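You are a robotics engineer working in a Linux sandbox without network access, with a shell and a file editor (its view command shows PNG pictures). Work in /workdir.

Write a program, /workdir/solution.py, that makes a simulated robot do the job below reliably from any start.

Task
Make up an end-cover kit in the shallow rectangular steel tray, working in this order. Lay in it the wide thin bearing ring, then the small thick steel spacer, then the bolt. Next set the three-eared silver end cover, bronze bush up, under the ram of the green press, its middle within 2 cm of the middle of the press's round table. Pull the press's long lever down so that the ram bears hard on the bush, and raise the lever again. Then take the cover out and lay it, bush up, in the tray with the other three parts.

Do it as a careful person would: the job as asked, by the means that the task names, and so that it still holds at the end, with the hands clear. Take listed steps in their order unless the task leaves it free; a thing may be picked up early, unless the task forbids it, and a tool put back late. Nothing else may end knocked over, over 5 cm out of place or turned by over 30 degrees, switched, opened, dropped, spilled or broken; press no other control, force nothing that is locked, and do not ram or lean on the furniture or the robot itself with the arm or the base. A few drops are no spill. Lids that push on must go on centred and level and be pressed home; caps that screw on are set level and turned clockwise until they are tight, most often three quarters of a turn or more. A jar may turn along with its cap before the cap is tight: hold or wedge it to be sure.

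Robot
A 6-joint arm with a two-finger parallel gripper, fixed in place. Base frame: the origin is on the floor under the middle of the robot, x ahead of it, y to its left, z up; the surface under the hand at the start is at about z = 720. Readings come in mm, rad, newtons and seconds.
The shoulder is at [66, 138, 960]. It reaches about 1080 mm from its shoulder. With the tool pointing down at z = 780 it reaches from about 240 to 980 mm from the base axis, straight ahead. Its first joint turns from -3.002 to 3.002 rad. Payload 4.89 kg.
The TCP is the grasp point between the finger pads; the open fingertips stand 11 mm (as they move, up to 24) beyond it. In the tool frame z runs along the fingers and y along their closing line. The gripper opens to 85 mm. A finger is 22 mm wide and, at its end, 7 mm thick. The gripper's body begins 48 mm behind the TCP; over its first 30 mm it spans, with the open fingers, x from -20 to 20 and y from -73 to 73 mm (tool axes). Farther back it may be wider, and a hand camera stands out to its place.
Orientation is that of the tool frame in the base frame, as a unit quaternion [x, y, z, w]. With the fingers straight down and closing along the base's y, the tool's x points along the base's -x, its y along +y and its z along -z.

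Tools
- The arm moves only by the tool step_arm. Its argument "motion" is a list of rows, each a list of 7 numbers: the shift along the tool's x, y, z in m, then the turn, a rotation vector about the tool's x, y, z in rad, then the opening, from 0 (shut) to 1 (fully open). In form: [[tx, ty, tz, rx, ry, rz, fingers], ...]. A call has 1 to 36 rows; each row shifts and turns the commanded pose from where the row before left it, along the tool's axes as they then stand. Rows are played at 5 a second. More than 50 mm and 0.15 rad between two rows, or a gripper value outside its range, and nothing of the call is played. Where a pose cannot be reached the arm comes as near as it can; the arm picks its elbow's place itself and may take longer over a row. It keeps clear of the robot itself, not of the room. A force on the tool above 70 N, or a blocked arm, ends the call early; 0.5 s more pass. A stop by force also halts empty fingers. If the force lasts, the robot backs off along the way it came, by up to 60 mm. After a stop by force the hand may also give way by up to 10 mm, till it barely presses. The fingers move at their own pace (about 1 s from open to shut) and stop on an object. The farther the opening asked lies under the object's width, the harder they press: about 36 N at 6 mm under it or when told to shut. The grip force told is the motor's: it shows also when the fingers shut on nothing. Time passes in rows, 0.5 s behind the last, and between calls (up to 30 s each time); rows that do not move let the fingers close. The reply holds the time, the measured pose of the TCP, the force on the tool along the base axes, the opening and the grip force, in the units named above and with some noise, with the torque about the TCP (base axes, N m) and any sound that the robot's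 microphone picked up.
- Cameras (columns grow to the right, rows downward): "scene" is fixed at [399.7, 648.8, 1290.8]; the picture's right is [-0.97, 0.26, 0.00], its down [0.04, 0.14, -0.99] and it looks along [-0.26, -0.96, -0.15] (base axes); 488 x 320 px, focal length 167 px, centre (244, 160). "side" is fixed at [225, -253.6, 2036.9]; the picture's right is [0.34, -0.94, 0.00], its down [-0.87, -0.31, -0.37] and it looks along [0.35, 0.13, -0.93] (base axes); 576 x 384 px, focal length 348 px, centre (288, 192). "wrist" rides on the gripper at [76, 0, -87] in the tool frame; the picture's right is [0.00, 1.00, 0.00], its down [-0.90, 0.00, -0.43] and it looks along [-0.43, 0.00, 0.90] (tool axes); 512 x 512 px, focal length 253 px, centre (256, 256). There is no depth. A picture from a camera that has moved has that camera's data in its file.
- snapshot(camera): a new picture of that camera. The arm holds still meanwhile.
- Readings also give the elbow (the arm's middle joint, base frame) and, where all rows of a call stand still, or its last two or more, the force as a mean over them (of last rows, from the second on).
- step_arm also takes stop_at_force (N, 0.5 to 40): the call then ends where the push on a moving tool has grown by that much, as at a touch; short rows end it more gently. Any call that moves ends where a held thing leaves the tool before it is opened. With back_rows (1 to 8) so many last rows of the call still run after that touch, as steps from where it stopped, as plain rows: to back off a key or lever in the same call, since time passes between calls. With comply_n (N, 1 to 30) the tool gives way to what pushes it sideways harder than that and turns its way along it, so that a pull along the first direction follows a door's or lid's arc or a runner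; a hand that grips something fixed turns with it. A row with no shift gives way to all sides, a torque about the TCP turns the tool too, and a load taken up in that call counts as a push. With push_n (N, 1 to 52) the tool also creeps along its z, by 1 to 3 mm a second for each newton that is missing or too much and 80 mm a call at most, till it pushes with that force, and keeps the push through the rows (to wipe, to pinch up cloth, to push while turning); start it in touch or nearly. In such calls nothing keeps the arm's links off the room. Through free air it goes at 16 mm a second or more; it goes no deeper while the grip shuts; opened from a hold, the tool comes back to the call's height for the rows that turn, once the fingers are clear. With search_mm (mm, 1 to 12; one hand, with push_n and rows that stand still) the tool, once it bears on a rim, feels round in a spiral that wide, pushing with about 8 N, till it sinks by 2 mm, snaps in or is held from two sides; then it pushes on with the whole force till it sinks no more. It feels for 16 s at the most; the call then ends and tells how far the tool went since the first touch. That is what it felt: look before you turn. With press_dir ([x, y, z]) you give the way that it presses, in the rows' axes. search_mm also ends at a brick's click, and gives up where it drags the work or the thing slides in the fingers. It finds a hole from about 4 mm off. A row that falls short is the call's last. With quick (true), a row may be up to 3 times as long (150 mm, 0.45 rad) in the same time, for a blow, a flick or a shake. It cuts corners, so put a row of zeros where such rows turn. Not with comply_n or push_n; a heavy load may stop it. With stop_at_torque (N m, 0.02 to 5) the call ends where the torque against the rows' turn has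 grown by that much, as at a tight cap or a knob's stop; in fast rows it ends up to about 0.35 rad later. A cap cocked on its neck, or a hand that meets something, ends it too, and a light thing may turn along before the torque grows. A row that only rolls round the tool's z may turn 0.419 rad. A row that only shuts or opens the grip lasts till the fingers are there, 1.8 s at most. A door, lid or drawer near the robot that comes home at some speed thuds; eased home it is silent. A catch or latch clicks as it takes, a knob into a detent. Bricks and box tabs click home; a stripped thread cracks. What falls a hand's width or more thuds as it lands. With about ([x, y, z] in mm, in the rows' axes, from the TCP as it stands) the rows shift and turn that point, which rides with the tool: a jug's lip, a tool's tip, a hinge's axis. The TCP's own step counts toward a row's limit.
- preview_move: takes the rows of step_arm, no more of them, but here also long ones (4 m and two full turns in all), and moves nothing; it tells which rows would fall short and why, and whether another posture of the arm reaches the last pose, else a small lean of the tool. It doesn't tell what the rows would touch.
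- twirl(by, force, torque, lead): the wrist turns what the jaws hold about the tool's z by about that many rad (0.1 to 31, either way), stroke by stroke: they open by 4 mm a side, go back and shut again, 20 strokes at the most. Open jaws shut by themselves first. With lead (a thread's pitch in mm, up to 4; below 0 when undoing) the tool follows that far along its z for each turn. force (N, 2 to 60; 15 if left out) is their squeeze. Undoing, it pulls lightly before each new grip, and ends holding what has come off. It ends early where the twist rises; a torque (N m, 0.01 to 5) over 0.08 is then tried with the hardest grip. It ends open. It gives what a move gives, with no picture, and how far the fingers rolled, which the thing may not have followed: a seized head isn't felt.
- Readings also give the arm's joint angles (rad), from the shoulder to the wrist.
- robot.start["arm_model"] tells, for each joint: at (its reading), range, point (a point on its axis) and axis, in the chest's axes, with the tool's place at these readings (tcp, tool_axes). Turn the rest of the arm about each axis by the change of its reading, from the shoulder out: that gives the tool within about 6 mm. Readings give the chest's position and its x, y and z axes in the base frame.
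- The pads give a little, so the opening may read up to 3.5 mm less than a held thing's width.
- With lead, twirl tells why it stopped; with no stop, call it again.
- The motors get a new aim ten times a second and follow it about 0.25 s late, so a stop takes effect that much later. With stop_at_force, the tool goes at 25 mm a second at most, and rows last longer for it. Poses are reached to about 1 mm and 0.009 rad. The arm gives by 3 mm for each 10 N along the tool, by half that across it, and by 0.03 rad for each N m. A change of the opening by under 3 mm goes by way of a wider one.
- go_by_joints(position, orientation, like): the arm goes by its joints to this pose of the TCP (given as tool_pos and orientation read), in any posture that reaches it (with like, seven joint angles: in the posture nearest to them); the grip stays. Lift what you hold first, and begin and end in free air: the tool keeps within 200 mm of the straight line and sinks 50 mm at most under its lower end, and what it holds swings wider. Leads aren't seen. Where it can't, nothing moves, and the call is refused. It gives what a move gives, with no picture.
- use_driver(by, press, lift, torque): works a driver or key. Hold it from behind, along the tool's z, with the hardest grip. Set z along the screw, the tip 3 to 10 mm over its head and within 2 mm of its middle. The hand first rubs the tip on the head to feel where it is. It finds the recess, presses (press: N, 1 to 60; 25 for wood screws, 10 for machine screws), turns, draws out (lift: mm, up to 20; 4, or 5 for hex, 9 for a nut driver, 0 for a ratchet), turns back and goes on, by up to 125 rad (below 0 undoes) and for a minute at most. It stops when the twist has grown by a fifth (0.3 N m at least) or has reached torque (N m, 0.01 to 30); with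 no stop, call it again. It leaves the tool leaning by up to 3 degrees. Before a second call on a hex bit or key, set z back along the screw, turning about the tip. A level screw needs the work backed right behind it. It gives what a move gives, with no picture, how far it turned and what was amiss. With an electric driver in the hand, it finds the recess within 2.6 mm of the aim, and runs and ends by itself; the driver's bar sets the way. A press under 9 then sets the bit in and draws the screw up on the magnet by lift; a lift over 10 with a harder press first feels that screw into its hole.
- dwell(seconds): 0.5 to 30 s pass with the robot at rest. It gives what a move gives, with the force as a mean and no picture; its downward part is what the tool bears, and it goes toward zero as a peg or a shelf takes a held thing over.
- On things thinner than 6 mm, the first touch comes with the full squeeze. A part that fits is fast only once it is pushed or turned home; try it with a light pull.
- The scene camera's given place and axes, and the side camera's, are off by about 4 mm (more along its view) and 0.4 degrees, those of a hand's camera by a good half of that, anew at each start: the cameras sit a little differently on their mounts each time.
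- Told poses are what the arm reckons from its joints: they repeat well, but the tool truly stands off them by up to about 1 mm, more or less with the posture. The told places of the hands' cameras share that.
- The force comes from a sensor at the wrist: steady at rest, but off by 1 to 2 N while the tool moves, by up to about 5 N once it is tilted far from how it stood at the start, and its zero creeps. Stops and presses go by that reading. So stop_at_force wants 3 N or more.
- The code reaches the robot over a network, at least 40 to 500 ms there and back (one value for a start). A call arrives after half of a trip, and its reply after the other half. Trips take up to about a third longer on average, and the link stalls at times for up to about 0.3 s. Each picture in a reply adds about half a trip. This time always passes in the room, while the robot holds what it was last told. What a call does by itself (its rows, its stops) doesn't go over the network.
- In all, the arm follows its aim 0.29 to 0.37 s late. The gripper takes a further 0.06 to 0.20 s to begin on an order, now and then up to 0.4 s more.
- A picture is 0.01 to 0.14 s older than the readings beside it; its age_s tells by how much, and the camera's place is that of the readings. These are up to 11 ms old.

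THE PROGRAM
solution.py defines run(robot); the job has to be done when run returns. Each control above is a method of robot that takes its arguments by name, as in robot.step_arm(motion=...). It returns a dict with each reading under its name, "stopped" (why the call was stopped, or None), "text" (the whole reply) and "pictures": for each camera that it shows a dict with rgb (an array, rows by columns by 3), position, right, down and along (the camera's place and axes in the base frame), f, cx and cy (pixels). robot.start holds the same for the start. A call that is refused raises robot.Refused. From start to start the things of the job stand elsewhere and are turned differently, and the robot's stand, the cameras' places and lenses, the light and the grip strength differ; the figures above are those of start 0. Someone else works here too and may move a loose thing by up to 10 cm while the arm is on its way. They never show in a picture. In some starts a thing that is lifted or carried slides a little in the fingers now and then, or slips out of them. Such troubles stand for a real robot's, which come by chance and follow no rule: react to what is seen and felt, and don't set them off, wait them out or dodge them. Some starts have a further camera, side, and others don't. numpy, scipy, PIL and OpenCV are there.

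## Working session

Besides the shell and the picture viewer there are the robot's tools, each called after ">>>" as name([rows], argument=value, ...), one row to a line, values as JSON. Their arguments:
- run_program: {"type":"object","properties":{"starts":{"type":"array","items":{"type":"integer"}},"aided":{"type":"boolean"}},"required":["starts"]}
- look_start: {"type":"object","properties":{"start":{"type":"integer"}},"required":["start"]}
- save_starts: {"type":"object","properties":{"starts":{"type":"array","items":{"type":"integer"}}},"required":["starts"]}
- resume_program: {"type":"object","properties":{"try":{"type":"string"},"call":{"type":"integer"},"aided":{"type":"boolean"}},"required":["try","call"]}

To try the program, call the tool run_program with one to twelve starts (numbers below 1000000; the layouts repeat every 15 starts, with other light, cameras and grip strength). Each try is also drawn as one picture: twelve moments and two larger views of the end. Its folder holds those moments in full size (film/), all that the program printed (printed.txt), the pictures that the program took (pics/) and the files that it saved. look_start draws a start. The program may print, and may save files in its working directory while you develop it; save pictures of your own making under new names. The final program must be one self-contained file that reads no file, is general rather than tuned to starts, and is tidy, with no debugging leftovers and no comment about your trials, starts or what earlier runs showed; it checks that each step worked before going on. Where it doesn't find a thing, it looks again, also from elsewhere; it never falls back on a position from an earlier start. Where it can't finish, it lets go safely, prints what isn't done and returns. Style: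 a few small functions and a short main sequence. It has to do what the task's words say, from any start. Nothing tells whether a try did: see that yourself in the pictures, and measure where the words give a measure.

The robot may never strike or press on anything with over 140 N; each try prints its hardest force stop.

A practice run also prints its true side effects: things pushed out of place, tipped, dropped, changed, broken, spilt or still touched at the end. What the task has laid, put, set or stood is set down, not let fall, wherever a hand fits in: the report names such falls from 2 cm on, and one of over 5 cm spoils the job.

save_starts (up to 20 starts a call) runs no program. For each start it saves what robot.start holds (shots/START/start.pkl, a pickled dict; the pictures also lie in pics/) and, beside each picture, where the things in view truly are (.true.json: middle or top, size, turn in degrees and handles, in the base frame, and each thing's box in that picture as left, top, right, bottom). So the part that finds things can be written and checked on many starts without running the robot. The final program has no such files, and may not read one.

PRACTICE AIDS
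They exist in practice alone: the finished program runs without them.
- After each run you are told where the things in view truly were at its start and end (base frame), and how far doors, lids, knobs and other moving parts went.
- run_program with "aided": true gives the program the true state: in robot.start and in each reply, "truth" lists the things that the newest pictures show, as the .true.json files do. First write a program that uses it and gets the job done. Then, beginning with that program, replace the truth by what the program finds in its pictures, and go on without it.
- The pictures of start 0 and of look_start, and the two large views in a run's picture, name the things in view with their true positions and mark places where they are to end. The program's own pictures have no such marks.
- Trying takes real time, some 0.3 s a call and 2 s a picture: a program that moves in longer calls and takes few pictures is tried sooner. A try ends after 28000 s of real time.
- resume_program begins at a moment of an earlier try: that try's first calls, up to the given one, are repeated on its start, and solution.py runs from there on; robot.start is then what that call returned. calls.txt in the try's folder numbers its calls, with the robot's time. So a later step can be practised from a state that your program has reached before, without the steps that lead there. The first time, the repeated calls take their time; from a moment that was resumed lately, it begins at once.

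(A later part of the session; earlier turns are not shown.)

```bash
cd /workdir/dev && cat build.sh wrap.py t2.py mk_tumble.sh tumble.py sl.py; ls; ls /workdir
```

```text
#!/bin/bash
cd /workdir
cat dev/head.py dev/rest.py > dev/main.py
if [ "$1" = final ]; then cp dev/main.py solution.py; exit; fi
{ cat dev/main.py; echo "MODE='$1'"; echo "TRACE='plan_transfer pick_up set_down free_hand locate survey calibrate work_lever pull_down'.split()"; cat dev/wrap.py; } > solution.py


# ---- development wrapper
import pickle, time
np.set_printoptions(suppress=True, precision=1, linewidth=200)
NAMES={PRESS:'arbor press table',TRAY:'steel drip tray',RING:'bearing outer ring',SPACER:'steel spacer',BOLT:'bolt',COVER:'bearing end cover'}
LOG=[]; CALLS=[]; KNOWN={}; PICS=[]
def say(*a): LOG.append(' '.join(str(x) for x in a))
def note_truth(r):
    for t in r.get('truth',[]) or []:
        for k,n in NAMES.items():
            if t['name']==n and (('top' in t)==(k==PRESS)): KNOWN[k]=t
def true_frame(name):
    t=KNOWN.get(name)
    if t is None: return None
    if name==PRESS: return shift(t['top'][0],t['top'][1],720)@turn('z',t['yaw']+90)
    return shift(t['centre'][0],t['centre'][1],t['foot_top_z'][0])@turn('z',t['yaw']+(90 if name==TRAY and TRAY_TURN else 0))
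TRAY_TURN=False
_view_of=Cell.view_of
def view_of(self,reply):
    note_truth(reply); v=_view_of(self,reply); v.index=len(PICS)
    p=reply['pictures']['wrist']
    PICS.append(dict(pic={k:(np.asarray(x) if not np.isscalar(x) else x) for k,x in p.items() if k!='rgb'},tool=self.measured(),width=self.width,hand=self.hand(),err=self.camera_error.copy(),truth=dict(KNOWN),t=self.reading['t']))
    return v
Cell.view_of=view_of
_spot=spot
def spot(cell,name,views,near,radius,shun=()):
    T=true_frame(name); t0=time.time()
    if MODE=='truth':
        if T is None: frame,fit=shift(*near),0
        else: frame,fit=T,float(np.abs(origin(T)-near)[:2].max()<radius and not shun)
        if T is not None and name in PARTS and origin(frame)[2]<730: frame=frame.copy(); frame[2,3]=720+3*in_tray(cell,frame)
        if name==TRAY and name in cell.at and frame[:2,0]@cell.at[name][:2,0]<0: frame=frame@turn('z',180)
    else:
        frame,fit=_spot(cell,name,views,near,radius,shun)
    CALLS.append(dict(name=name,views=[v.index for v in views],near=np.array(near),radius=radius,truth=T,frame=frame,fit=fit,at={k:v.copy() for k,v in cell.at.items()},flush=cell.shapes[COVER] is not SHAPES[COVER],shun=list(shun),fallen=set(cell.fallen),known=dict(KNOWN.get(name,{})),held=cell.hold and cell.hold.name))
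    e='' if T is None else f"err {origin(frame)-origin(T)} {(yaw_of(frame)-yaw_of(T)+90)%180-90 if SHAPES[name].period else 0:.1f} tilt {KNOWN[name].get('tilt')}"
    say(f"SPOT {name} v={[v.index for v in views]} r={radius} fit={fit:.2f} at {origin(frame)} {yaw_of(frame):.0f} {e} ({time.time()-t0:.1f}s)")
    return frame,fit
_play=Cell.play
def play(self,frames,step=45.0,**guard):
    ok=_play(self,frames,step,**guard); r=self.reading; note_truth(r)
    extra=[l for l in r['text'].split('\n') if l.split(':')[0] not in('','t','tool_pos','orientation','force','torque','gripper_width','grasp_force','joint angles','elbow','chest position','chest axes',"joints allow a turn about the tool's z of",'mean force','hardest press of base, trunk or arm so far','stops so far')]
    say(f"  t={r['t']} p={r['tool_pos']} e={r['tool_pos']-origin(frames[-1])} F={r['force']} w={r['gripper_width']} g={r['grasp_force']}",*extra)
    return ok
Cell.play=play
def traced(f):
    def g(cell,*a,**k):
        say('>',f.__name__,*[x for x in a if isinstance(x,(str,int,float,np.integer))])
        try: out=f(cell,*a,**k)
        except Trouble as e: say('! ',f.__name__,e); raise
        if f.__name__=='plan_transfer': say('PLAN',a[0],'w',out[0].width,'tilt',round(np.degrees(np.arccos(-out[0].tool[2,2]))),'from',origin(out[2]),round(yaw_of(out[2])),'to',origin(out[3]),round(yaw_of(out[3])))
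        if f.__name__=='calibrate': say('CAL',cell.camera_error)
        return out
    return g
for _n in TRACE: globals()[_n]=traced(globals()[_n])
_run=run
def run(robot):
    try: _run(robot)
    finally:
        if type(robot).__name__!='Fake':
            open('log.txt','w').write('\n'.join(LOG)); pickle.dump((PICS,CALLS),open('rec.pkl','wb'))
import sys,time; sys.path.insert(0,'dev'); sys.path.insert(0,'.')
import solution as S, fake, numpy as np, io, contextlib
for n in map(int,sys.argv[1:]):
    S.LOG.clear(); S.KNOWN.clear(); S.PICS.clear(); t=time.time(); f=fake.Fake(n); o=io.StringIO()
    with contextlib.redirect_stdout(o): S.run(f)
    print(n,'|'.join(l[5:].split(' from')[0].replace('bearing ','').replace('end ','').replace(' tilt','').replace(' w','') for l in S.LOG if l.startswith('PLAN')),'calls',f.n,'pics',len(S.PICS),'t',round(f.t),round(time.time()-t),'zmax',[round(max(c[3] for c in f.carry if c[0]==k)-720) for k in dict.fromkeys(c[0] for c in f.carry)],' '.join(dict.fromkeys(o.getvalue().split('\n')))[:200])
cd /workdir; dev/build.sh ${1:-vision}; cat dev/tumble.py >> solution.py

def _run(robot):
    cell=Cell(robot); rng=np.random.default_rng(int(abs(robot.start['pictures']['wrist']['rgb'][::9,::9].sum())))
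    take_stock(cell); t0=time.monotonic()
    def dest(kind):
        def d(cell,name,tools,width):
            if kind=='stand':
                P=spread(cell.at[PRESS],np.arange(-380,-180,45),np.arange(-130,320,55)); free=(nearest_gaps(origin(P),cell.solids(name))-SHAPES[name].radius)/25
                P=P@tipped(SHAPES[name],90)[1]@turn('z',rng.choice([0,180]))
                return P,rate(cell,name,P,tools,width+12,free=free)+rng.random((len(P),1,1))*.5*(rate(cell,name,P,tools,width+12,free=free)>0)
            off=rng.uniform(-.35,.35)*SHAPES[name].radius
            if kind=='rim':
                xy=[(s*(82+off),rng.uniform(-60,60)) for s in(-1,1)]+[(rng.uniform(-40,40),s*(102+off)) for s in(-1,1)]
                P=np.array([spread(cell.at[TRAY]@shift(z=45),[x],[y])[0] for x,y in xy])
            if kind=='base': P=spread(cell.at[PRESS]@shift(z=60),[-90+off],[rng.uniform(-60,60)])
            if kind=='part':
                P=np.array([spread(shift(*origin(cell.at[o]))@shift(z=50),[(SHAPES[o].radius+off)*rng.uniform(.4,.9)],[0])[0] for o in PARTS if o!=name and not in_press(cell,cell.at[o])])
            r=rate(cell,name,P,tools,width+12); return P,r*(1+.3*rng.random((len(P),1,1)))
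        return d
    for name,kind in PLAN_:
        if time.monotonic()-t0>700: break
        try:
            done=False
            for _ in range(3):
                locate(cell,name); d=dest(kind); got=[]
                hold,opening,source,target=plan_transfer(cell,name,lambda *a:(got.append(d(*a)),got[-1])[1])
                pick_up(cell,hold,opening,source); set_down(cell,target,30)
                if origin(target)[2]>730: done=True; break
            cell.set_down.discard(name); cell.fallen.add(name); cell.at[name]=shift(*(origin(target)[:2]+rng.uniform(-45,45,2)),BENCH)
            cell.fingers(0); cell.look_at(origin(target),260); k=KNOWN[name]
            say('SAB',name,kind,done,'tilt',k['tilt'],'centre',k['centre']); n0=len(LOG)
        except Trouble as e:
            say('SABFAIL',name,kind,e); free_hand(cell); continue
        try: lay_in_tray(cell,name); res='ok'
        except Trouble as e: res='FAILED '+str(e)
        say('RES',name,kind,'tilt',k['tilt'],'z',k['centre'][2],res,'end tilt',KNOWN[name]['tilt'],KNOWN[name]['centre'][2],'pics',sum(l.startswith('SPOT') for l in LOG[n0:]),[l[3:] for l in LOG[n0:] if l.startswith('!')][:4])
PLAN_=[(SPACER,'stand'),(RING,'stand'),(BOLT,'rim'),(COVER,'rim'),(RING,'rim'),(SPACER,'rim'),(COVER,'base'),(RING,'part'),(BOLT,'part')]
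import sys,re,glob,numpy as np
for d in sorted(sum((glob.glob('runs/'+g) for g in sys.argv[1:]),[])):
    L=open(d+'/log.txt').read().split('\n'); out={}; cal=''; bad=[]
    for l in L:
        m=re.match(r'SPOT (.*) v=(\[.*?\]) r=(\d+) fit=(\S+) at .*?\] \S+ (?:err \[(.*)\] (\S+) tilt)?',l)
        if m and m[3] in('130','30'):
            e=np.array(m[5].split(),float) if m[5] else np.zeros(3)
            out.setdefault(m[1].split()[-1],[]).append((float(m[4]),np.hypot(*e[:2]),abs(float(m[6] or 0)),m[3]))
        if l.startswith('CAL'): cal=l
        if l.startswith('!'): bad.append(l[3:])
    print(d[5:],cal,' | '.join(f"{k} n{len(v)} f{min(x[0] for x in v):.2f} e{max(x[1] for x in v[(1 if k=='press' and len(v)>1 else 0):]):.1f}"+(f"/{max(x[2] for x in v[1:] or v):.1f}" if k in('press','tray','bolt') else '') for k,v in out.items()),bad)
a.png
b.png
build.sh
c_a.png
c_b.png
c_c.png
cam0.npy
ev.py
evt.py
exp1.py
exp2.py
fake.py
head.py
head_v2.py
kin.py
lib0.py
m1.py
m2.py
m3.py
m4.py
main.py
main_v1.py
mk_tumble.sh
mont.py
ov.py
pf.py
plan.py
rest.py
rest_v2.py
s_a.png
s_b.png
s_c.png
show.py
sl.py
summ.py
t1.py
t2.py
t3.py
t4.py
t5.py
train.py
tumble.py
w_a.png
w_b.png
w_c.png
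wrap.py
dev
pics
runs
shots
solution.py
start0
```

```bash
cd /workdir && export OMP_NUM_THREADS=1 OPENBLAS_NUM_THREADS=1 && dev/build.sh truth && (timeout 560 python dev/t2.py 0 1 2 3 4 5 6 7 > /tmp/a.txt 2>&1 & timeout 560 python dev/t2.py 8 9 10 11 12 13 14 > /tmp/b.txt 2>&1; wait; cat /tmp/a.txt /tmp/b.txt); cat dev/fake.py
```

```text
0 ring 68 0|spacer 42 20|bolt 10 20|cover 53 50|cover 53 50|cover 53 20 calls 149 pics 49 t 289 13 zmax [94, 85, 87, 101] The kit is made up. 
1 ring 68 0|spacer 42 20|bolt 10 0|cover 53 50|cover 53 50|cover 53 20 calls 149 pics 49 t 281 11 zmax [77, 85, 93, 91] The kit is made up. 
2 ring 68 0|spacer 42 10|bolt 10 0|cover 53 50|cover 53 50|cover 53 10 calls 149 pics 49 t 271 12 zmax [77, 100, 93, 90] The kit is made up. 
3 ring 68 30|spacer 42 10|bolt 10 0|cover 53 50|cover 53 50 calls 135 pics 46 t 258 11 zmax [81, 106, 85, 90] The kit is made up. 
4 ring 68 0|spacer 42 10|bolt 10 0|cover 53 50|cover 53 50|cover 53 20 calls 149 pics 49 t 279 14 zmax [78, 100, 85, 92] The kit is made up. 
5 ring 68 0|spacer 42 10|bolt 10 0|cover 53 50|cover 53 50|cover 53 20 calls 149 pics 49 t 284 14 zmax [77, 85, 85, 103] The kit is made up. 
6 ring 68 0|spacer 42 10|bolt 10 0|cover 53 50|cover 53 50|cover 53 20 calls 149 pics 49 t 264 14 zmax [77, 89, 85, 91] The kit is made up. 
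7 ring 68 0|spacer 42 10|bolt 10 10|cover 53 50|cover 53 50|cover 53 10 calls 148 pics 49 t 279 14 zmax [79, 85, 106, 100] The kit is made up. 
8 ring 68 0|spacer 42 0|bolt 10 10|cover 53 50|cover 53 50 calls 135 pics 46 t 256 8 zmax [86, 83, 86, 90] The kit is made up. 
9 ring 68 30|spacer 42 20|bolt 10 20|cover 53 50|cover 53 50 calls 136 pics 46 t 270 12 zmax [88, 93, 87, 90] The kit is made up. 
10 ring 68 10|spacer 42 0|bolt 10 20|cover 53 50|cover 53 50 calls 135 pics 46 t 249 15 zmax [79, 83, 87, 90] The kit is made up. 
11 ring 68 0|spacer 42 0|bolt 10 10|cover 53 50|cover 53 50 calls 136 pics 46 t 237 17 zmax [85, 88, 86, 111] The kit is made up. 
12 ring 68 0|spacer 42 20|bolt 10 0|cover 53 50|cover 53 50|cover 53 20 calls 149 pics 49 t 279 13 zmax [77, 93, 85, 91] The kit is made up. 
13 ring 68 0|spacer 42 10|bolt 10 40|cover 53 50|cover 53 50|cover 53 0 calls 149 pics 49 t 281 12 zmax [77, 85, 86, 89] The kit is made up. 
14 ring 68 0|spacer 42 0|bolt 10 0|cover 53 50|cover 53 50|cover 53 10 calls 151 pics 49 t 275 16 zmax [77, 83, 85, 90] The kit is made up. 
import pickle, json, numpy as np, glob, copy
from scipy.spatial.transform import Rotation as Rot
W={'bearing outer ring':66,'steel spacer':40,'bolt':8,'bearing end cover':50}
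class Fake:
    fake=1
    class Refused(Exception): pass
    def __init__(s,n,things=None):
        s.start=pickle.load(open(f'shots/{n}/start.pkl','rb')); th={}
        for f in glob.glob(f'shots/{n}/pics/*.true.json'):
            for t in json.load(open(f))['things']: th[t['name']+('T' if 'top' in t else '')]=t
        s.th=things or th; s.p=np.array(s.start['tool_pos']); s.R=Rot.from_quat(s.start['orientation']); s.t=0; s.carry=[]; s.held=None; s.w=85; s.n=0
        s.start['truth']=copy.deepcopy(list(s.th.values()))
    def step_arm(s,motion,**k):
        assert len(motion)<=36; s.n+=1
        for r in motion:
            assert np.linalg.norm(r[:3])<=.05 and np.linalg.norm(r[3:6])<=.15
            s.p=s.p+s.R.apply(r[:3])*1000; s.R=s.R*Rot.from_rotvec(r[3:6]); s.t+=.2
            if s.held: s.carry.append((s.held[0],*s.p))
        w=r[6]*85
        if s.held:
            n,off,yaw0,R0=s.held; t=s.th[n]; c=s.p+s.R.apply(off); h=t['size'][2]
            z=760 if c[2]-h/2>750 else 720
            t['centre']=[c[0],c[1],z+h/2]; t['foot_top_z']=[z,z+h]; t['yaw']=yaw0+(s.R*R0.inv()).as_euler('zyx',degrees=True)[0]
            if w>s.hw: s.held=None
            else: w=s.hw
        else:
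            for n in W:
                if w<1 and np.linalg.norm(s.th[n]['centre']-s.p)<36:
                    s.held=(n,s.R.inv().apply(s.th[n]['centre']-s.p),s.th[n]['yaw'],s.R); w=s.hw=(W[n] if abs(s.w-W[n])<27 else 56 if n=='bolt' else 9)
            if s.p[2]>1150 and w<22: w=22
        s.w=w
        P=s.th['arbor press tableT']; F=[0,0,0]
        if not s.held and w>80:
            a=np.radians(P['yaw']+90); ex=np.array([np.cos(a),np.sin(a),0]); d=s.p-P['top']
            b=np.arctan2(d@ex-34,d[2]+40-218); ang=24.8-np.degrees(b)-5.5
            if s.p[2]>900 and abs(np.hypot(d@ex-34,d[2]-178)-305)<12: F=(ex*np.cos(b)-np.array([0,0,1])*np.sin(b))*(0 if ang<80 else 30+max(0,ang-108)*13)
        s.start['force']=F
        return dict(s.start,tool_pos=s.p.round(1).tolist(),orientation=s.R.as_quat(),gripper_width=w,t=round(s.t,1),text='',truth=copy.deepcopy(list(s.th.values())))
    def snapshot(s,camera):
        M=s.R.as_matrix(); p=dict(s.start['pictures']['wrist'],position=s.p+M@[76,0,-87],right=M@[0,1,0],down=M@[-.9025,0,-.4305],along=M@[-.4305,0,.9025])
        return dict(pictures={'wrist':p},truth=copy.deepcopy(list(s.th.values())))
```

```bash
cd /workdir && sed -i 's/t0>700/t0>2500/' dev/tumble.py && sed -i "s/^PLAN_=.*/PLAN_=[(SPACER,'stand'),(BOLT,'rim'),(COVER,'rim'),(RING,'rim'),(SPACER,'rim'),(COVER,'base'),(RING,'part'),(BOLT,'part')]/" dev/tumble.py && bash dev/mk_tumble.sh vision && python -c "import ast;ast.parse(open('solution.py').read())"
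```

```text
(no output)
```

>>> run_program(starts=[1,7], aided=true)

```text
start 1: the program ran to its end; ended at 1969 s after 844 calls; force stops 0; side effects: bearing cup was dropped, not set down; bearing outer ring was let fall 5 cm into its place; picture: runs/014_start1/film.png
truly, at the start (base frame, mm): bearing outer ring middle [520.0, -374.0, 728.0], turned 175.0 degrees; steel drip tray middle [905.0, -237.0, 732.0], turned 88.0 degrees; steel spacer middle [278.0, -222.0, 729.0], turned -28.0 degrees; bolt middle [461.0, -60.0, 729.0], turned 64.0 degrees; bearing end cover middle [543.0, -253.0, 730.0], turned 91.0 degrees; arbor press table top [730.0, -400.0, 760.0], turned -90.0 degrees; press lever middle [833.0, -459.0, 1086.0], turned to -0.0 degrees (shut 0.0, open 118.0); steel drip tray top [905.0, -237.0, 723.0], turned 88.0 degrees
truly, at the end (base frame, mm): bearing outer ring middle [778.0, -260.0, 743.0], turned -125.0 degrees; steel drip tray middle [904.0, -237.0, 732.0], turned 88.0 degrees; steel spacer middle [779.0, -263.0, 739.0], turned -94.0 degrees; bolt middle [960.0, -194.0, 731.0], turned 160.0 degrees; bearing end cover middle [872.0, -249.0, 734.0], turned -131.0 degrees; arbor press table top [730.0, -400.0, 760.0], turned -90.0 degrees; press lever middle [833.0, -459.0, 1086.0], turned to -0.0 degrees (shut 0.0, open 118.0); steel drip tray top [904.0, -237.0, 723.0], turned 88.0 degrees; bronze bush middle [872.0, -249.0, 745.0], slid to 0.0 (shut 0.0, open 11.0); press ram middle [730.0, -400.0, 926.0], slid to 0.0 (shut 0.0, open 45.0); gauge lifting lever middle [645.0, -74.0, 858.0], turned to -0.0 degrees (shut 0.0, open 60.0); red degreaser wick tin middle [834.0, -30.0, 744.0], turned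 -90.0 degrees; gauge plunger middle [640.0, -30.0, 801.0], slid to -0.0 (shut 0.0, open 37.0)
truly, parts that move: press lever turns from 0 (shut) to 118 (open) degrees: -0 at the start, -0 to -0 on the way, -0 at the end; press ram slides from 0 (shut) to 45 (open) mm: 0 at the start, 0 to 0 on the way, 0 at the end; heater switch turns from 0 (shut) to 90 (open) degrees: 0 at the start, 0 to 0 on the way, 0 at the end; bronze bush slides from 0 (shut) to 11 (open) mm: 0 at the start, 0 to 0 on the way, 0 at the end; safety gear drawer slides from 0 (shut) to 360 (open) mm: 0 at the start, 0 to 0 on the way, 0 at the end; gauge lifting lever turns from 0 (shut) to 60 (open) degrees: -0 at the start, -0 to -0 on the way, -0 at the end; gauge plunger slides from 0 (shut) to 37 (open) mm: -0 at the start, -0 to -0 on the way, -0 at the end; gauge power key slides from 0 (shut) to 2 (open) mm: -0 at the start, -0 to -0 on the way, -0 at the end
Trying again: the spacer is no longer where it was.
Trying again: the spacer is no longer where it was.
Trying again: the bolt met something on the way down.
Trying again: the end cover is no longer where it was.
Trying again: the end cover is no longer where it was.
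Trying again: the end cover was not between the fingers.
Trying again: the end cover is no longer where it was.
Trying again: the end cover is no longer where it was.
Trying again: the end cover was not between the fingers.
Trying again: the end cover is no longer where it was.
Trying again: the spacer is no longer where it was.
Trying again: the spacer is no longer where it was.
Trying again: the spacer is no longer where it was.
Trying again: the spacer is no longer where it was.
Trying again: the spacer is no longer where it was.
Trying again: the spacer is no longer where it was.
Trying again: the spacer is no longer where it was.
Trying again: the spacer is no longer where it was.
Trying again: the spacer is no longer where it was.
Trying again: the spacer is no longer where it was.
Trying again: there is no safe way to move the bearing ring.
Trying again: the bearing ring is no longer where it was.
Trying again: the bearing ring is no longer where it was.
Trying again: the bearing ring is no longer where it was.
Trying again: the bearing ring is no longer where it was.
Trying again: the bearing ring is no longer where it was.
Trying again: the bearing ring is no longer where it was.
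Trying again: the bearing ring is no longer where it was.
Trying again: the bearing ring is no longer where it was.
Trying again: the bearing ring is no longer where it was.

start 7: the program ran to its end; ended at 1691 s after 485 calls; force stops 0; side effects: none; picture: runs/014_start7/film.png
truly, at the start (base frame, mm): bearing outer ring middle [657.0, 291.0, 728.0], turned 147.0 degrees; steel drip tray middle [436.0, 804.0, 732.0], turned -15.0 degrees; steel spacer middle [749.0, 406.0, 729.0], turned 97.0 degrees; bolt middle [293.0, 380.0, 729.0], turned -63.0 degrees; bearing end cover middle [474.0, 589.0, 730.0], turned -6.0 degrees; arbor press table top [600.0, 630.0, 760.0], turned 0.0 degrees; press lever middle [659.0, 733.0, 1086.0], turned to -0.0 degrees (shut 0.0, open 118.0); steel drip tray top [436.0, 804.0, 723.0], turned -15.0 degrees
truly, at the end (base frame, mm): bearing outer ring middle [644.0, 310.0, 728.0], turned 153.0 degrees; steel drip tray middle [435.0, 804.0, 732.0], turned -15.0 degrees; steel spacer middle [422.0, 677.0, 739.0], turned 172.0 degrees; bolt middle [375.0, 783.0, 729.0], turned 151.0 degrees; bearing end cover middle [530.0, 469.0, 745.0], turned -81.0 degrees; arbor press table top [600.0, 630.0, 760.0], turned 0.0 degrees; press lever middle [659.0, 733.0, 1086.0], turned to -0.0 degrees (shut 0.0, open 118.0); steel drip tray top [435.0, 804.0, 723.0], turned -15.0 degrees; bronze bush middle [534.0, 464.0, 737.0], slid to 0.0 (shut 0.0, open 11.0); press ram middle [600.0, 630.0, 926.0], slid to 0.0 (shut 0.0, open 45.0); heater switch middle [928.0, 465.0, 808.0], turned to 0.0 degrees (shut 0.0, open 90.0); gauge lifting lever middle [274.0, 545.0, 858.0], turned to -0.0 degrees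 (shut 0.0, open 60.0)
truly, parts that move: press lever turns from 0 (shut) to 118 (open) degrees: -0 at the start, -0 to -0 on the way, -0 at the end; press ram slides from 0 (shut) to 45 (open) mm: 0 at the start, 0 to 0 on the way, 0 at the end; heater switch turns from 0 (shut) to 90 (open) degrees: 0 at the start, 0 to 0 on the way, 0 at the end; gauge lifting lever turns from 0 (shut) to 60 (open) degrees: -0 at the start, -0 to -0 on the way, -0 at the end; bronze bush slides from 0 (shut) to 11 (open) mm: 0 at the start, 0 to 0 on the way, 0 at the end; gauge plunger slides from 0 (shut) to 37 (open) mm: -0 at the start, -0 to -0 on the way, -0 at the end; bolts drawer slides from 0 (shut) to 360 (open) mm: 0 at the start, 0 to 0 on the way, 0 at the end; black clamp lever turns from 0 (shut) to 90 (open) degrees: 0 at the start, 0 to 0 on the way, 0 at the end
Trying again: there is no safe way to move the bolt.
Trying again: the spacer is no longer where it was.
Trying again: the spacer is no longer where it was.
Trying again: the spacer is no longer where it was.
Trying again: the spacer is no longer where it was.
Trying again: the spacer is no longer where it was.
Trying again: the spacer is no longer where it was.
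Trying again: the spacer is no longer where it was.
Trying again: the spacer is no longer where it was.
Trying again: there is no safe way to move the spacer.
Trying again: the spacer is no longer where it was.
```

```bash
cd /workdir && for d in runs/014_start1 runs/014_start7; do echo $d; grep -E '^RES|^SAB' $d/log.txt | cut -c1-330; done
```

```text
runs/014_start1
SAB spacer stand True tilt 90 centre [348.0, -323.0, 739.0]
RES spacer stand tilt 90 z 739.0 ok end tilt 0 733.0 pics 14 ['pick_up the spacer is no longer where it was', 'pick_up the spacer is no longer where it was']
SAB bolt rim True tilt 64 centre [821.0, -248.0, 743.0]
RES bolt rim tilt 64 z 743.0 ok end tilt 60 731.0 pics 9 ['set_down the bolt met something on the way down']
SAB end cover rim True tilt 0 centre [800.0, -236.0, 755.0]
RES end cover rim tilt 0 z 755.0 ok end tilt 0 734.0 pics 34 ['pick_up the end cover is no longer where it was', 'pick_up the end cover is no longer where it was', 'pick_up the end cover was not between the fingers', 'pick_up the end cover is no longer where it was']
SAB bearing ring rim True tilt 30 centre [780.0, -267.0, 744.0]
RES bearing ring rim tilt 30 z 744.0 FAILED the bearing ring could not be brought to its place end tilt 0 728.0 pics 31 []
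SAB spacer rim True tilt 90 centre [779.0, -263.0, 739.0]
RES spacer rim tilt 90 z 739.0 FAILED the spacer could not be brought to its place end tilt 90 739.0 pics 49 ['pick_up the spacer is no longer where it was', 'pick_up the spacer is no longer where it was', 'pick_up the spacer is no longer where it was', 'pick_up the spacer is no longer where it was']
SAB end cover base True tilt 25 centre [608.0, -388.0, 746.0]
RES end cover base tilt 25 z 746.0 ok end tilt 0 734.0 pics 6 []
SAB bearing ring part True tilt 29 centre [778.0, -260.0, 743.0]
RES bearing ring part tilt 29 z 743.0 FAILED the bearing ring could not be brought to its place end tilt 29 743.0 pics 50 ['plan_transfer there is no safe way to move the bearing ring', 'pick_up the bearing ring is no longer where it was', 'pick_up the bearing ring is no longer where it was', 'pick_up the bearing ring is no long
runs/014_start7
SABFAIL spacer stand the spacer slipped out of the fingers
SAB bolt rim True tilt 120 centre [424.0, 726.0, 730.0]
RES bolt rim tilt 120 z 730.0 ok end tilt 172 729.0 pics 53 ['plan_transfer there is no safe way to move the bolt']
SAB end cover rim True tilt 18 centre [455.0, 723.0, 746.0]
RES end cover rim tilt 18 z 746.0 ok end tilt 0 734.0 pics 6 []
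SABFAIL bearing ring rim the bearing ring slipped out of the fingers
SAB spacer rim True tilt 90 centre [422.0, 677.0, 739.0]
RES spacer rim tilt 90 z 739.0 FAILED the spacer could not be brought to its place end tilt 90 739.0 pics 39 ['pick_up the spacer is no longer where it was', 'pick_up the spacer is no longer where it was', 'pick_up the spacer is no longer where it was', 'pick_up the spacer is no longer where it was']
SAB end cover base True tilt 138 centre [530.0, 469.0, 745.0]
RES end cover base tilt 138 z 745.0 FAILED the end cover was not found end tilt 138 745.0 pics 39 ['locate the end cover was not found']
```

```bash
cd /workdir && awk '/^SAB spacer rim/{f=1} /^RES spacer rim/{f=0} f' runs/014_start1/log.txt | grep -E '^(SPOT spacer|PLAN|!)' | head -16 | cut -c1-200; echo; awk '/^SAB bearing ring rim/{f=1} /^RES bearing ring rim/{f=0} f' runs/014_start1/log.txt | grep -E '^(SPOT bear|PLAN|!)' | head -30 | cut -c1-200; echo;  awk '/^SAB end cover rim/{f=1} /^RES end cover rim/{f=0} f' runs/014_start1/log.txt | grep -E '^(SPOT end|PLAN|!)' | head -40 | cut -c1-200; echo;  awk '/^SAB bearing ring part/{f=1} /^RES bearing ring part/{f=0} f' runs/014_start1/log.txt | grep -E '^(SPOT bear|PLAN|!)' | head -14 | cut -c1-200
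```

```text
SPOT spacer v=[128] r=130 fit=0.35 at [ 943.4 -279.3  741. ] -93 err [164.4 -16.3  29. ] 0.0 tilt 90 (1.0s)
SPOT spacer v=[128, 129] r=130 fit=0.33 at [ 907.9 -343.3  741. ] 177 err [128.9 -80.3  29. ] 0.0 tilt 90 (1.2s)
SPOT spacer v=[129, 130] r=130 fit=0.31 at [ 831.9 -283.3  741. ] -180 err [ 52.9 -20.3  29. ] 0.0 tilt 90 (1.2s)
SPOT spacer v=[130, 131] r=130 fit=0.45 at [ 769.9 -260.8  741. ] -5 err [-9.1  2.2 29. ] 0.0 tilt 90 (1.2s)
SPOT spacer v=[132, 133, 134, 135] r=560 fit=0.31 at [ 965.4 -285.6  741. ] -98 err [186.4 -22.6  29. ] 0.0 tilt 90 (6.8s)
SPOT spacer v=[136] r=130 fit=0.48 at [ 841.9 -289.6  741. ] 177 err [ 62.9 -26.6  29. ] 0.0 tilt 90 (1.0s)
SPOT spacer v=[136, 137] r=130 fit=0.31 at [ 915.9 -341.6  741. ] -180 err [136.9 -78.6  29. ] 0.0 tilt 90 (1.3s)
SPOT spacer v=[137, 138] r=130 fit=0.27 at [ 915.9 -350.6  741. ] 177 err [136.9 -87.6  29. ] 0.0 tilt 90 (1.3s)
SPOT spacer v=[132, 133, 134, 135] r=560 fit=0.29 at [ 770.2 -259.3  741. ] -2 err [-8.8  3.7 29. ] 0.0 tilt 90 (7.8s)
SPOT spacer v=[139] r=130 fit=0.54 at [ 771.2 -261.3  741. ] -5 err [-7.8  1.7 29. ] 0.0 tilt 90 (1.0s)
SPOT spacer v=[139, 140] r=130 fit=0.51 at [ 770.7 -261.8  741. ] -4 err [-8.3  1.2 29. ] 0.0 tilt 90 (1.2s)
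PLAN spacer w 42 tilt 40 from [ 788.7 -263.   741. ] -94 to [ 943.4 -267.3  723. ] -32
SPOT spacer v=[141] r=30 fit=0.46 at [ 770.2 -260.   741. ] -4 err [-8.8  3.  29. ] 0.0 tilt 90 (0.2s)
!  pick_up the spacer is no longer where it was
SPOT spacer v=[143] r=130 fit=0.62 at [ 771.2 -262.3  741. ] -4 err [-7.8  0.7 29. ] 0.0 tilt 90 (0.9s)
SPOT spacer v=[143, 144] r=130 fit=0.53 at [ 771.2 -260.8  741. ] -4 err [-7.8  2.2 29. ] 0.0 tilt 90 (1.1s)

SPOT bearing ring v=[94] r=130 fit=0.88 at [ 784.6 -265.1  737. ] -175 err [ 4.6  1.9 20. ] 0.0 tilt 30 (0.9s)
SPOT bearing ring v=[94, 95] r=130 fit=0.92 at [ 784.6 -266.6  737. ] 179 err [ 4.6  0.4 20. ] 0.0 tilt 30 (2.0s)
PLAN bearing ring w 68 tilt 0 from [ 784.6 -266.6  737. ] -65 to [ 529.2 -255.   720. ] -45
SPOT bearing ring v=[96] r=30 fit=0.45 at [ 784.6 -267.6  737. ] 172 err [ 4.6 -0.6 20. ] 0.0 tilt 30 (0.4s)
SPOT bearing ring v=[98] r=130 fit=0.81 at [ 529.2 -254.   720. ] 0 err [0.2 1.  0. ] 0.0 tilt 0 (0.1s)
PLAN bearing ring w 68 tilt 0 from [ 529.2 -254.   720. ] -45 to [ 529.2 -310.   720. ] -45
SPOT bearing ring v=[99] r=30 fit=0.67 at [ 529.7 -255.   720. ] 0 err [ 0.7 -0.   0. ] 0.0 tilt 0 (0.0s)
SPOT bearing ring v=[101] r=130 fit=0.83 at [ 530.2 -309.   720. ] 0 err [1.2 1.  0. ] 0.0 tilt 0 (0.2s)
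PLAN bearing ring w 68 tilt 0 from [ 530.2 -309.   720. ] -45 to [ 529.2 -365.   720. ] -45
SPOT bearing ring v=[102] r=30 fit=0.66 at [ 530.7 -310.   720. ] 0 err [ 1.7 -0.   0. ] 0.0 tilt 0 (0.0s)
SPOT bearing ring v=[104] r=130 fit=0.80 at [ 530.2 -365.   720. ] 0 err [0.2 1.  0. ] 0.0 tilt 0 (0.1s)
PLAN bearing ring w 68 tilt 0 from [ 530.2 -365.   720. ] -45 to [ 529.2 -420.   720. ] -60
SPOT bearing ring v=[105] r=30 fit=0.68 at [ 530.7 -365.5  720. ] 0 err [0.7 0.5 0. ] 0.0 tilt 0 (0.0s)
SPOT bearing ring v=[107] r=130 fit=0.82 at [ 530.2 -419.   720. ] 0 err [1.2 1.  0. ] 0.0 tilt 0 (0.2s)
PLAN bearing ring w 68 tilt 0 from [ 530.2 -419.   720. ] -60 to [ 484.2 -475.   720. ] -60
SPOT bearing ring v=[108] r=30 fit=0.68 at [ 530.2 -420.   720. ] 0 err [ 1.2 -0.   0. ] 0.0 tilt 0 (0.0s)
SPOT bearing ring v=[110] r=130 fit=0.81 at [ 485.2 -474.5  720. ] 0 err [1.2 0.5 0. ] 0.0 tilt 0 (0.1s)
PLAN bearing ring w 68 tilt 0 from [ 485.2 -474.5  720. ] -60 to [ 439.2 -530.   720. ] -60
SPOT bearing ring v=[111] r=30 fit=0.63 at [ 485.2 -475.   720. ] 0 err [ 1.2 -0.   0. ] 0.0 tilt 0 (0.0s)
SPOT bearing ring v=[113] r=130 fit=0.81 at [ 439.7 -528.5  720. ] 0 err [0.7 0.5 0. ] 0.0 tilt 0 (0.1s)
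PLAN bearing ring w 68 tilt 0 from [ 439.7 -528.5  720. ] -60 to [ 439.2 -530.   720. ] -60
SPOT bearing ring v=[114] r=30 fit=0.66 at [ 439.7 -529.5  720. ] 0 err [ 0.7 -0.5  0. ] 0.0 tilt 0 (0.0s)
SPOT bearing ring v=[116] r=130 fit=0.79 at [ 440.7 -529.5  720. ] 0 err [0.7 0.5 0. ] 0.0 tilt 0 (0.1s)
PLAN bearing ring w 68 tilt 0 from [ 440.7 -529.5  720. ] -60 to [ 439.2 -530.   720. ] -60
SPOT bearing ring v=[117] r=30 fit=0.67 at [ 440.7 -531.   720. ] 0 err [ 0.7 -1.   0. ] 0.0 tilt 0 (0.0s)
SPOT bearing ring v=[119] r=130 fit=0.80 at [ 440.7 -530.   720. ] 0 err [0.7 1.  0. ] 0.0 tilt 0 (0.1s)
PLAN bearing ring w 68 tilt 0 from [ 440.7 -530.   720. ] -60 to [ 439.2 -530.   720. ] -60
SPOT bearing ring v=[120] r=30 fit=0.71 at [ 440.7 -531.   720. ] 0 err [ 0.7 -0.   0. ] 0.0 tilt 0 (0.0s)
SPOT bearing ring v=[122] r=130 fit=0.79 at [ 439.7 -530.   720. ] 0 err [ 0.7 -0.   0. ] 0.0 tilt 0 (0.1s)
PLAN bearing ring w 68 tilt 0 from [ 439.7 -530.   720. ] -60 to [ 439.2 -530.   720. ] -60

SPOT end cover v=[57] r=130 fit=0.54 at [ 810.3 -251.   750. ] 121 err [ 10.3 -15.    5. ] 0.0 tilt 0 (3.2s)
SPOT end cover v=[57, 58] r=130 fit=0.52 at [ 797.3 -246.5  740.7] 69 err [ -2.7 -10.5  -4.3] 0.0 tilt 0 (4.3s)
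PLAN end cover w 53 tilt 20 from [ 797.3 -246.5  740.7] 69 to [ 872.7 -227.6  723. ] -32
SPOT end cover v=[59] r=30 fit=0.47 at [ 795.3 -228.5  730.6] 4 err [ -4.7   7.5 -14.4] 0.0 tilt 0 (0.7s)
!  pick_up the end cover is no longer where it was
SPOT end cover v=[61] r=130 fit=0.49 at [ 795.7 -239.   730.6] 41 err [ -4.3  -3.  -14.4] 0.0 tilt 0 (2.9s)
SPOT end cover v=[61, 62] r=130 fit=0.48 at [ 796.8 -239.   730.6] 41 err [ -3.2  -3.  -14.4] 0.0 tilt 0 (3.8s)
PLAN end cover w 53 tilt 10 from [ 796.8 -239.   730.6] 26 to [ 872.2 -221.7  723. ] -32
SPOT end cover v=[63] r=30 fit=0.49 at [ 811.8 -227.5  730.6] -150 err [ 11.8   8.5 -14.4] 0.0 tilt 0 (0.7s)
!  pick_up the end cover is no longer where it was
SPOT end cover v=[65] r=130 fit=0.47 at [ 796.8 -228.1  730.6] -78 err [ -3.2   7.9 -14.4] 0.0 tilt 0 (2.9s)
SPOT end cover v=[65, 66] r=130 fit=0.45 at [ 794.7 -237.9  730.6] 23 err [ -5.3  -1.9 -14.4] 0.0 tilt 0 (3.7s)
PLAN end cover w 53 tilt 10 from [ 794.7 -237.9  730.6] -52 to [ 871.5 -221.6  723. ] -32
SPOT end cover v=[67] r=30 fit=0.45 at [ 795.2 -249.4  740.7] 54 err [ -4.8 -13.4  -4.3] 0.0 tilt 0 (0.9s)
!  pick_up the end cover was not between the fingers
SPOT end cover v=[69] r=130 fit=0.47 at [ 813.8 -239.   730.6] -7 err [3.8 0.  9.6] 0.0 tilt 28 (3.6s)
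SPOT end cover v=[69, 70] r=130 fit=0.47 at [ 809.2 -231.8  740.7] -36 err [-0.8  7.2 19.7] 0.0 tilt 28 (4.1s)
PLAN end cover w 53 tilt 20 from [ 809.2 -231.8  740.7] -83 to [ 872.  -227.8  723. ] -32
SPOT end cover v=[71] r=30 fit=0.43 at [ 823.2 -248.3  740.7] 126 err [13.2 -9.3 19.7] 0.0 tilt 28 (1.0s)
!  pick_up the end cover is no longer where it was
SPOT end cover v=[73] r=130 fit=0.46 at [ 808.5 -233.   740.7] -28 err [-1.5  6.  19.7] 0.0 tilt 28 (3.0s)
SPOT end cover v=[73, 74] r=130 fit=0.46 at [ 809.  -232.5  740.7] -33 err [-1.   6.5 19.7] 0.0 tilt 28 (3.5s)
PLAN end cover w 53 tilt 20 from [ 809.  -232.5  740.7] -80 to [ 871.2 -227.9  723. ] -32
SPOT end cover v=[75] r=30 fit=0.44 at [ 817.  -250.   740.7] 89 err [  7.  -11.   19.7] 0.0 tilt 28 (0.8s)
!  pick_up the end cover is no longer where it was
SPOT end cover v=[77] r=130 fit=0.46 at [ 819.4 -242.7  723. ] 0 err [ 9.4 -3.7  2. ] 0.0 tilt 28 (2.9s)
SPOT end cover v=[77, 78] r=130 fit=0.47 at [ 811.9 -238.7  730.6] -4 err [1.9 0.3 9.6] 0.0 tilt 28 (3.6s)
PLAN end cover w 53 tilt 10 from [ 811.9 -238.7  730.6] -65 to [ 872.1 -220.6  723. ] -32
SPOT end cover v=[79] r=30 fit=0.43 at [ 808.4 -235.7  740.7] -29 err [-1.6  3.3 19.7] 0.0 tilt 28 (0.8s)
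!  pick_up the end cover was not between the fingers
SPOT end cover v=[81] r=130 fit=0.49 at [ 820.1 -241.5  723. ] 0 err [ 9.1 -2.5  3. ] 0.0 tilt 27 (2.8s)
SPOT end cover v=[81, 82] r=130 fit=0.47 at [ 809.6 -231.4  740.7] -34 err [-1.4  7.6 20.7] 0.0 tilt 27 (3.3s)
PLAN end cover w 53 tilt 20 from [ 809.6 -231.4  740.7] -82 to [ 872.  -228.4  723. ] -32
SPOT end cover v=[83] r=30 fit=0.43 at [ 817.6 -249.4  740.7] 89 err [  6.6 -10.4  20.7] 0.0 tilt 27 (0.7s)
!  pick_up the end cover is no longer where it was
SPOT end cover v=[85] r=130 fit=0.57 at [ 807.8 -237.4  740.7] -2 err [-3.2  1.6 20.7] 0.0 tilt 27 (2.9s)
SPOT end cover v=[85, 86] r=130 fit=0.59 at [ 807.8 -238.   740.7] -1 err [-3.2  1.  20.7] 0.0 tilt 27 (3.8s)
PLAN end cover w 53 tilt 20 from [ 807.8 -238.   740.7] -34 to [ 871.2 -227.8  723. ] -32
SPOT end cover v=[87] r=30 fit=0.54 at [ 809.3 -237.5  740.7] -7 err [-1.7  1.5 20.7] 0.0 tilt 27 (0.8s)
SPOT end cover v=[89] r=130 fit=0.68 at [ 871.4 -225.8  723. ] 0 err [ 0.4  0.2 -1. ] 0.0 tilt 0 (0.2s)

SPOT bearing ring v=[191] r=130 fit=0.48 at [ 843.6 -183.1  754. ] -95 err [65.6 76.9 41. ] 0.0 tilt 29 (1.6s)
SPOT bearing ring v=[191, 192] r=130 fit=0.37 at [ 846.6 -182.6  754. ] -96 err [68.6 77.4 41. ] 0.0 tilt 29 (1.5s)
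!  plan_transfer there is no safe way to move the bearing ring
SPOT bearing ring v=[194] r=130 fit=0.38 at [ 945.4 -276.9  754. ] -90 err [167.4 -16.9  41. ] 0.0 tilt 29 (1.1s)
SPOT bearing ring v=[194, 195] r=130 fit=0.33 at [ 956.4 -287.8  754. ] -93 err [178.4 -27.8  41. ] 0.0 tilt 29 (1.6s)
PLAN bearing ring w 11 tilt 50 from [ 955.6 -303.8  754. ] -93 to [ 529.2 -310.   720. ] -45
SPOT bearing ring v=[196] r=30 fit=0.46 at [ 959.6 -287.3  754. ] -91 err [181.6 -27.3  41. ] 0.0 tilt 29 (0.3s)
!  pick_up the bearing ring is no longer where it was
SPOT bearing ring v=[198] r=130 fit=0.48 at [ 960.5 -294.1  754. ] -90 err [182.5 -34.1  41. ] 0.0 tilt 29 (1.0s)
SPOT bearing ring v=[198, 199] r=130 fit=0.38 at [ 977.6 -281.6  754. ] -2 err [199.6 -21.6  41. ] 0.0 tilt 29 (1.4s)
PLAN bearing ring w 11 tilt 40 from [ 993.6 -282.1  754. ] -92 to [ 960.2 -276.1  723. ] -16
SPOT bearing ring v=[200] r=30 fit=0.17 at [1011.1 -277.6  737. ] 1 err [233.1 -17.6  24. ] 0.0 tilt 29 (0.4s)
!  pick_up the bearing ring is no longer where it was
SPOT bearing ring v=[202] r=130 fit=0.46 at [ 962.8 -284.9  754. ] -97 err [184.8 -24.9  41. ] 0.0 tilt 29 (1.3s)
```

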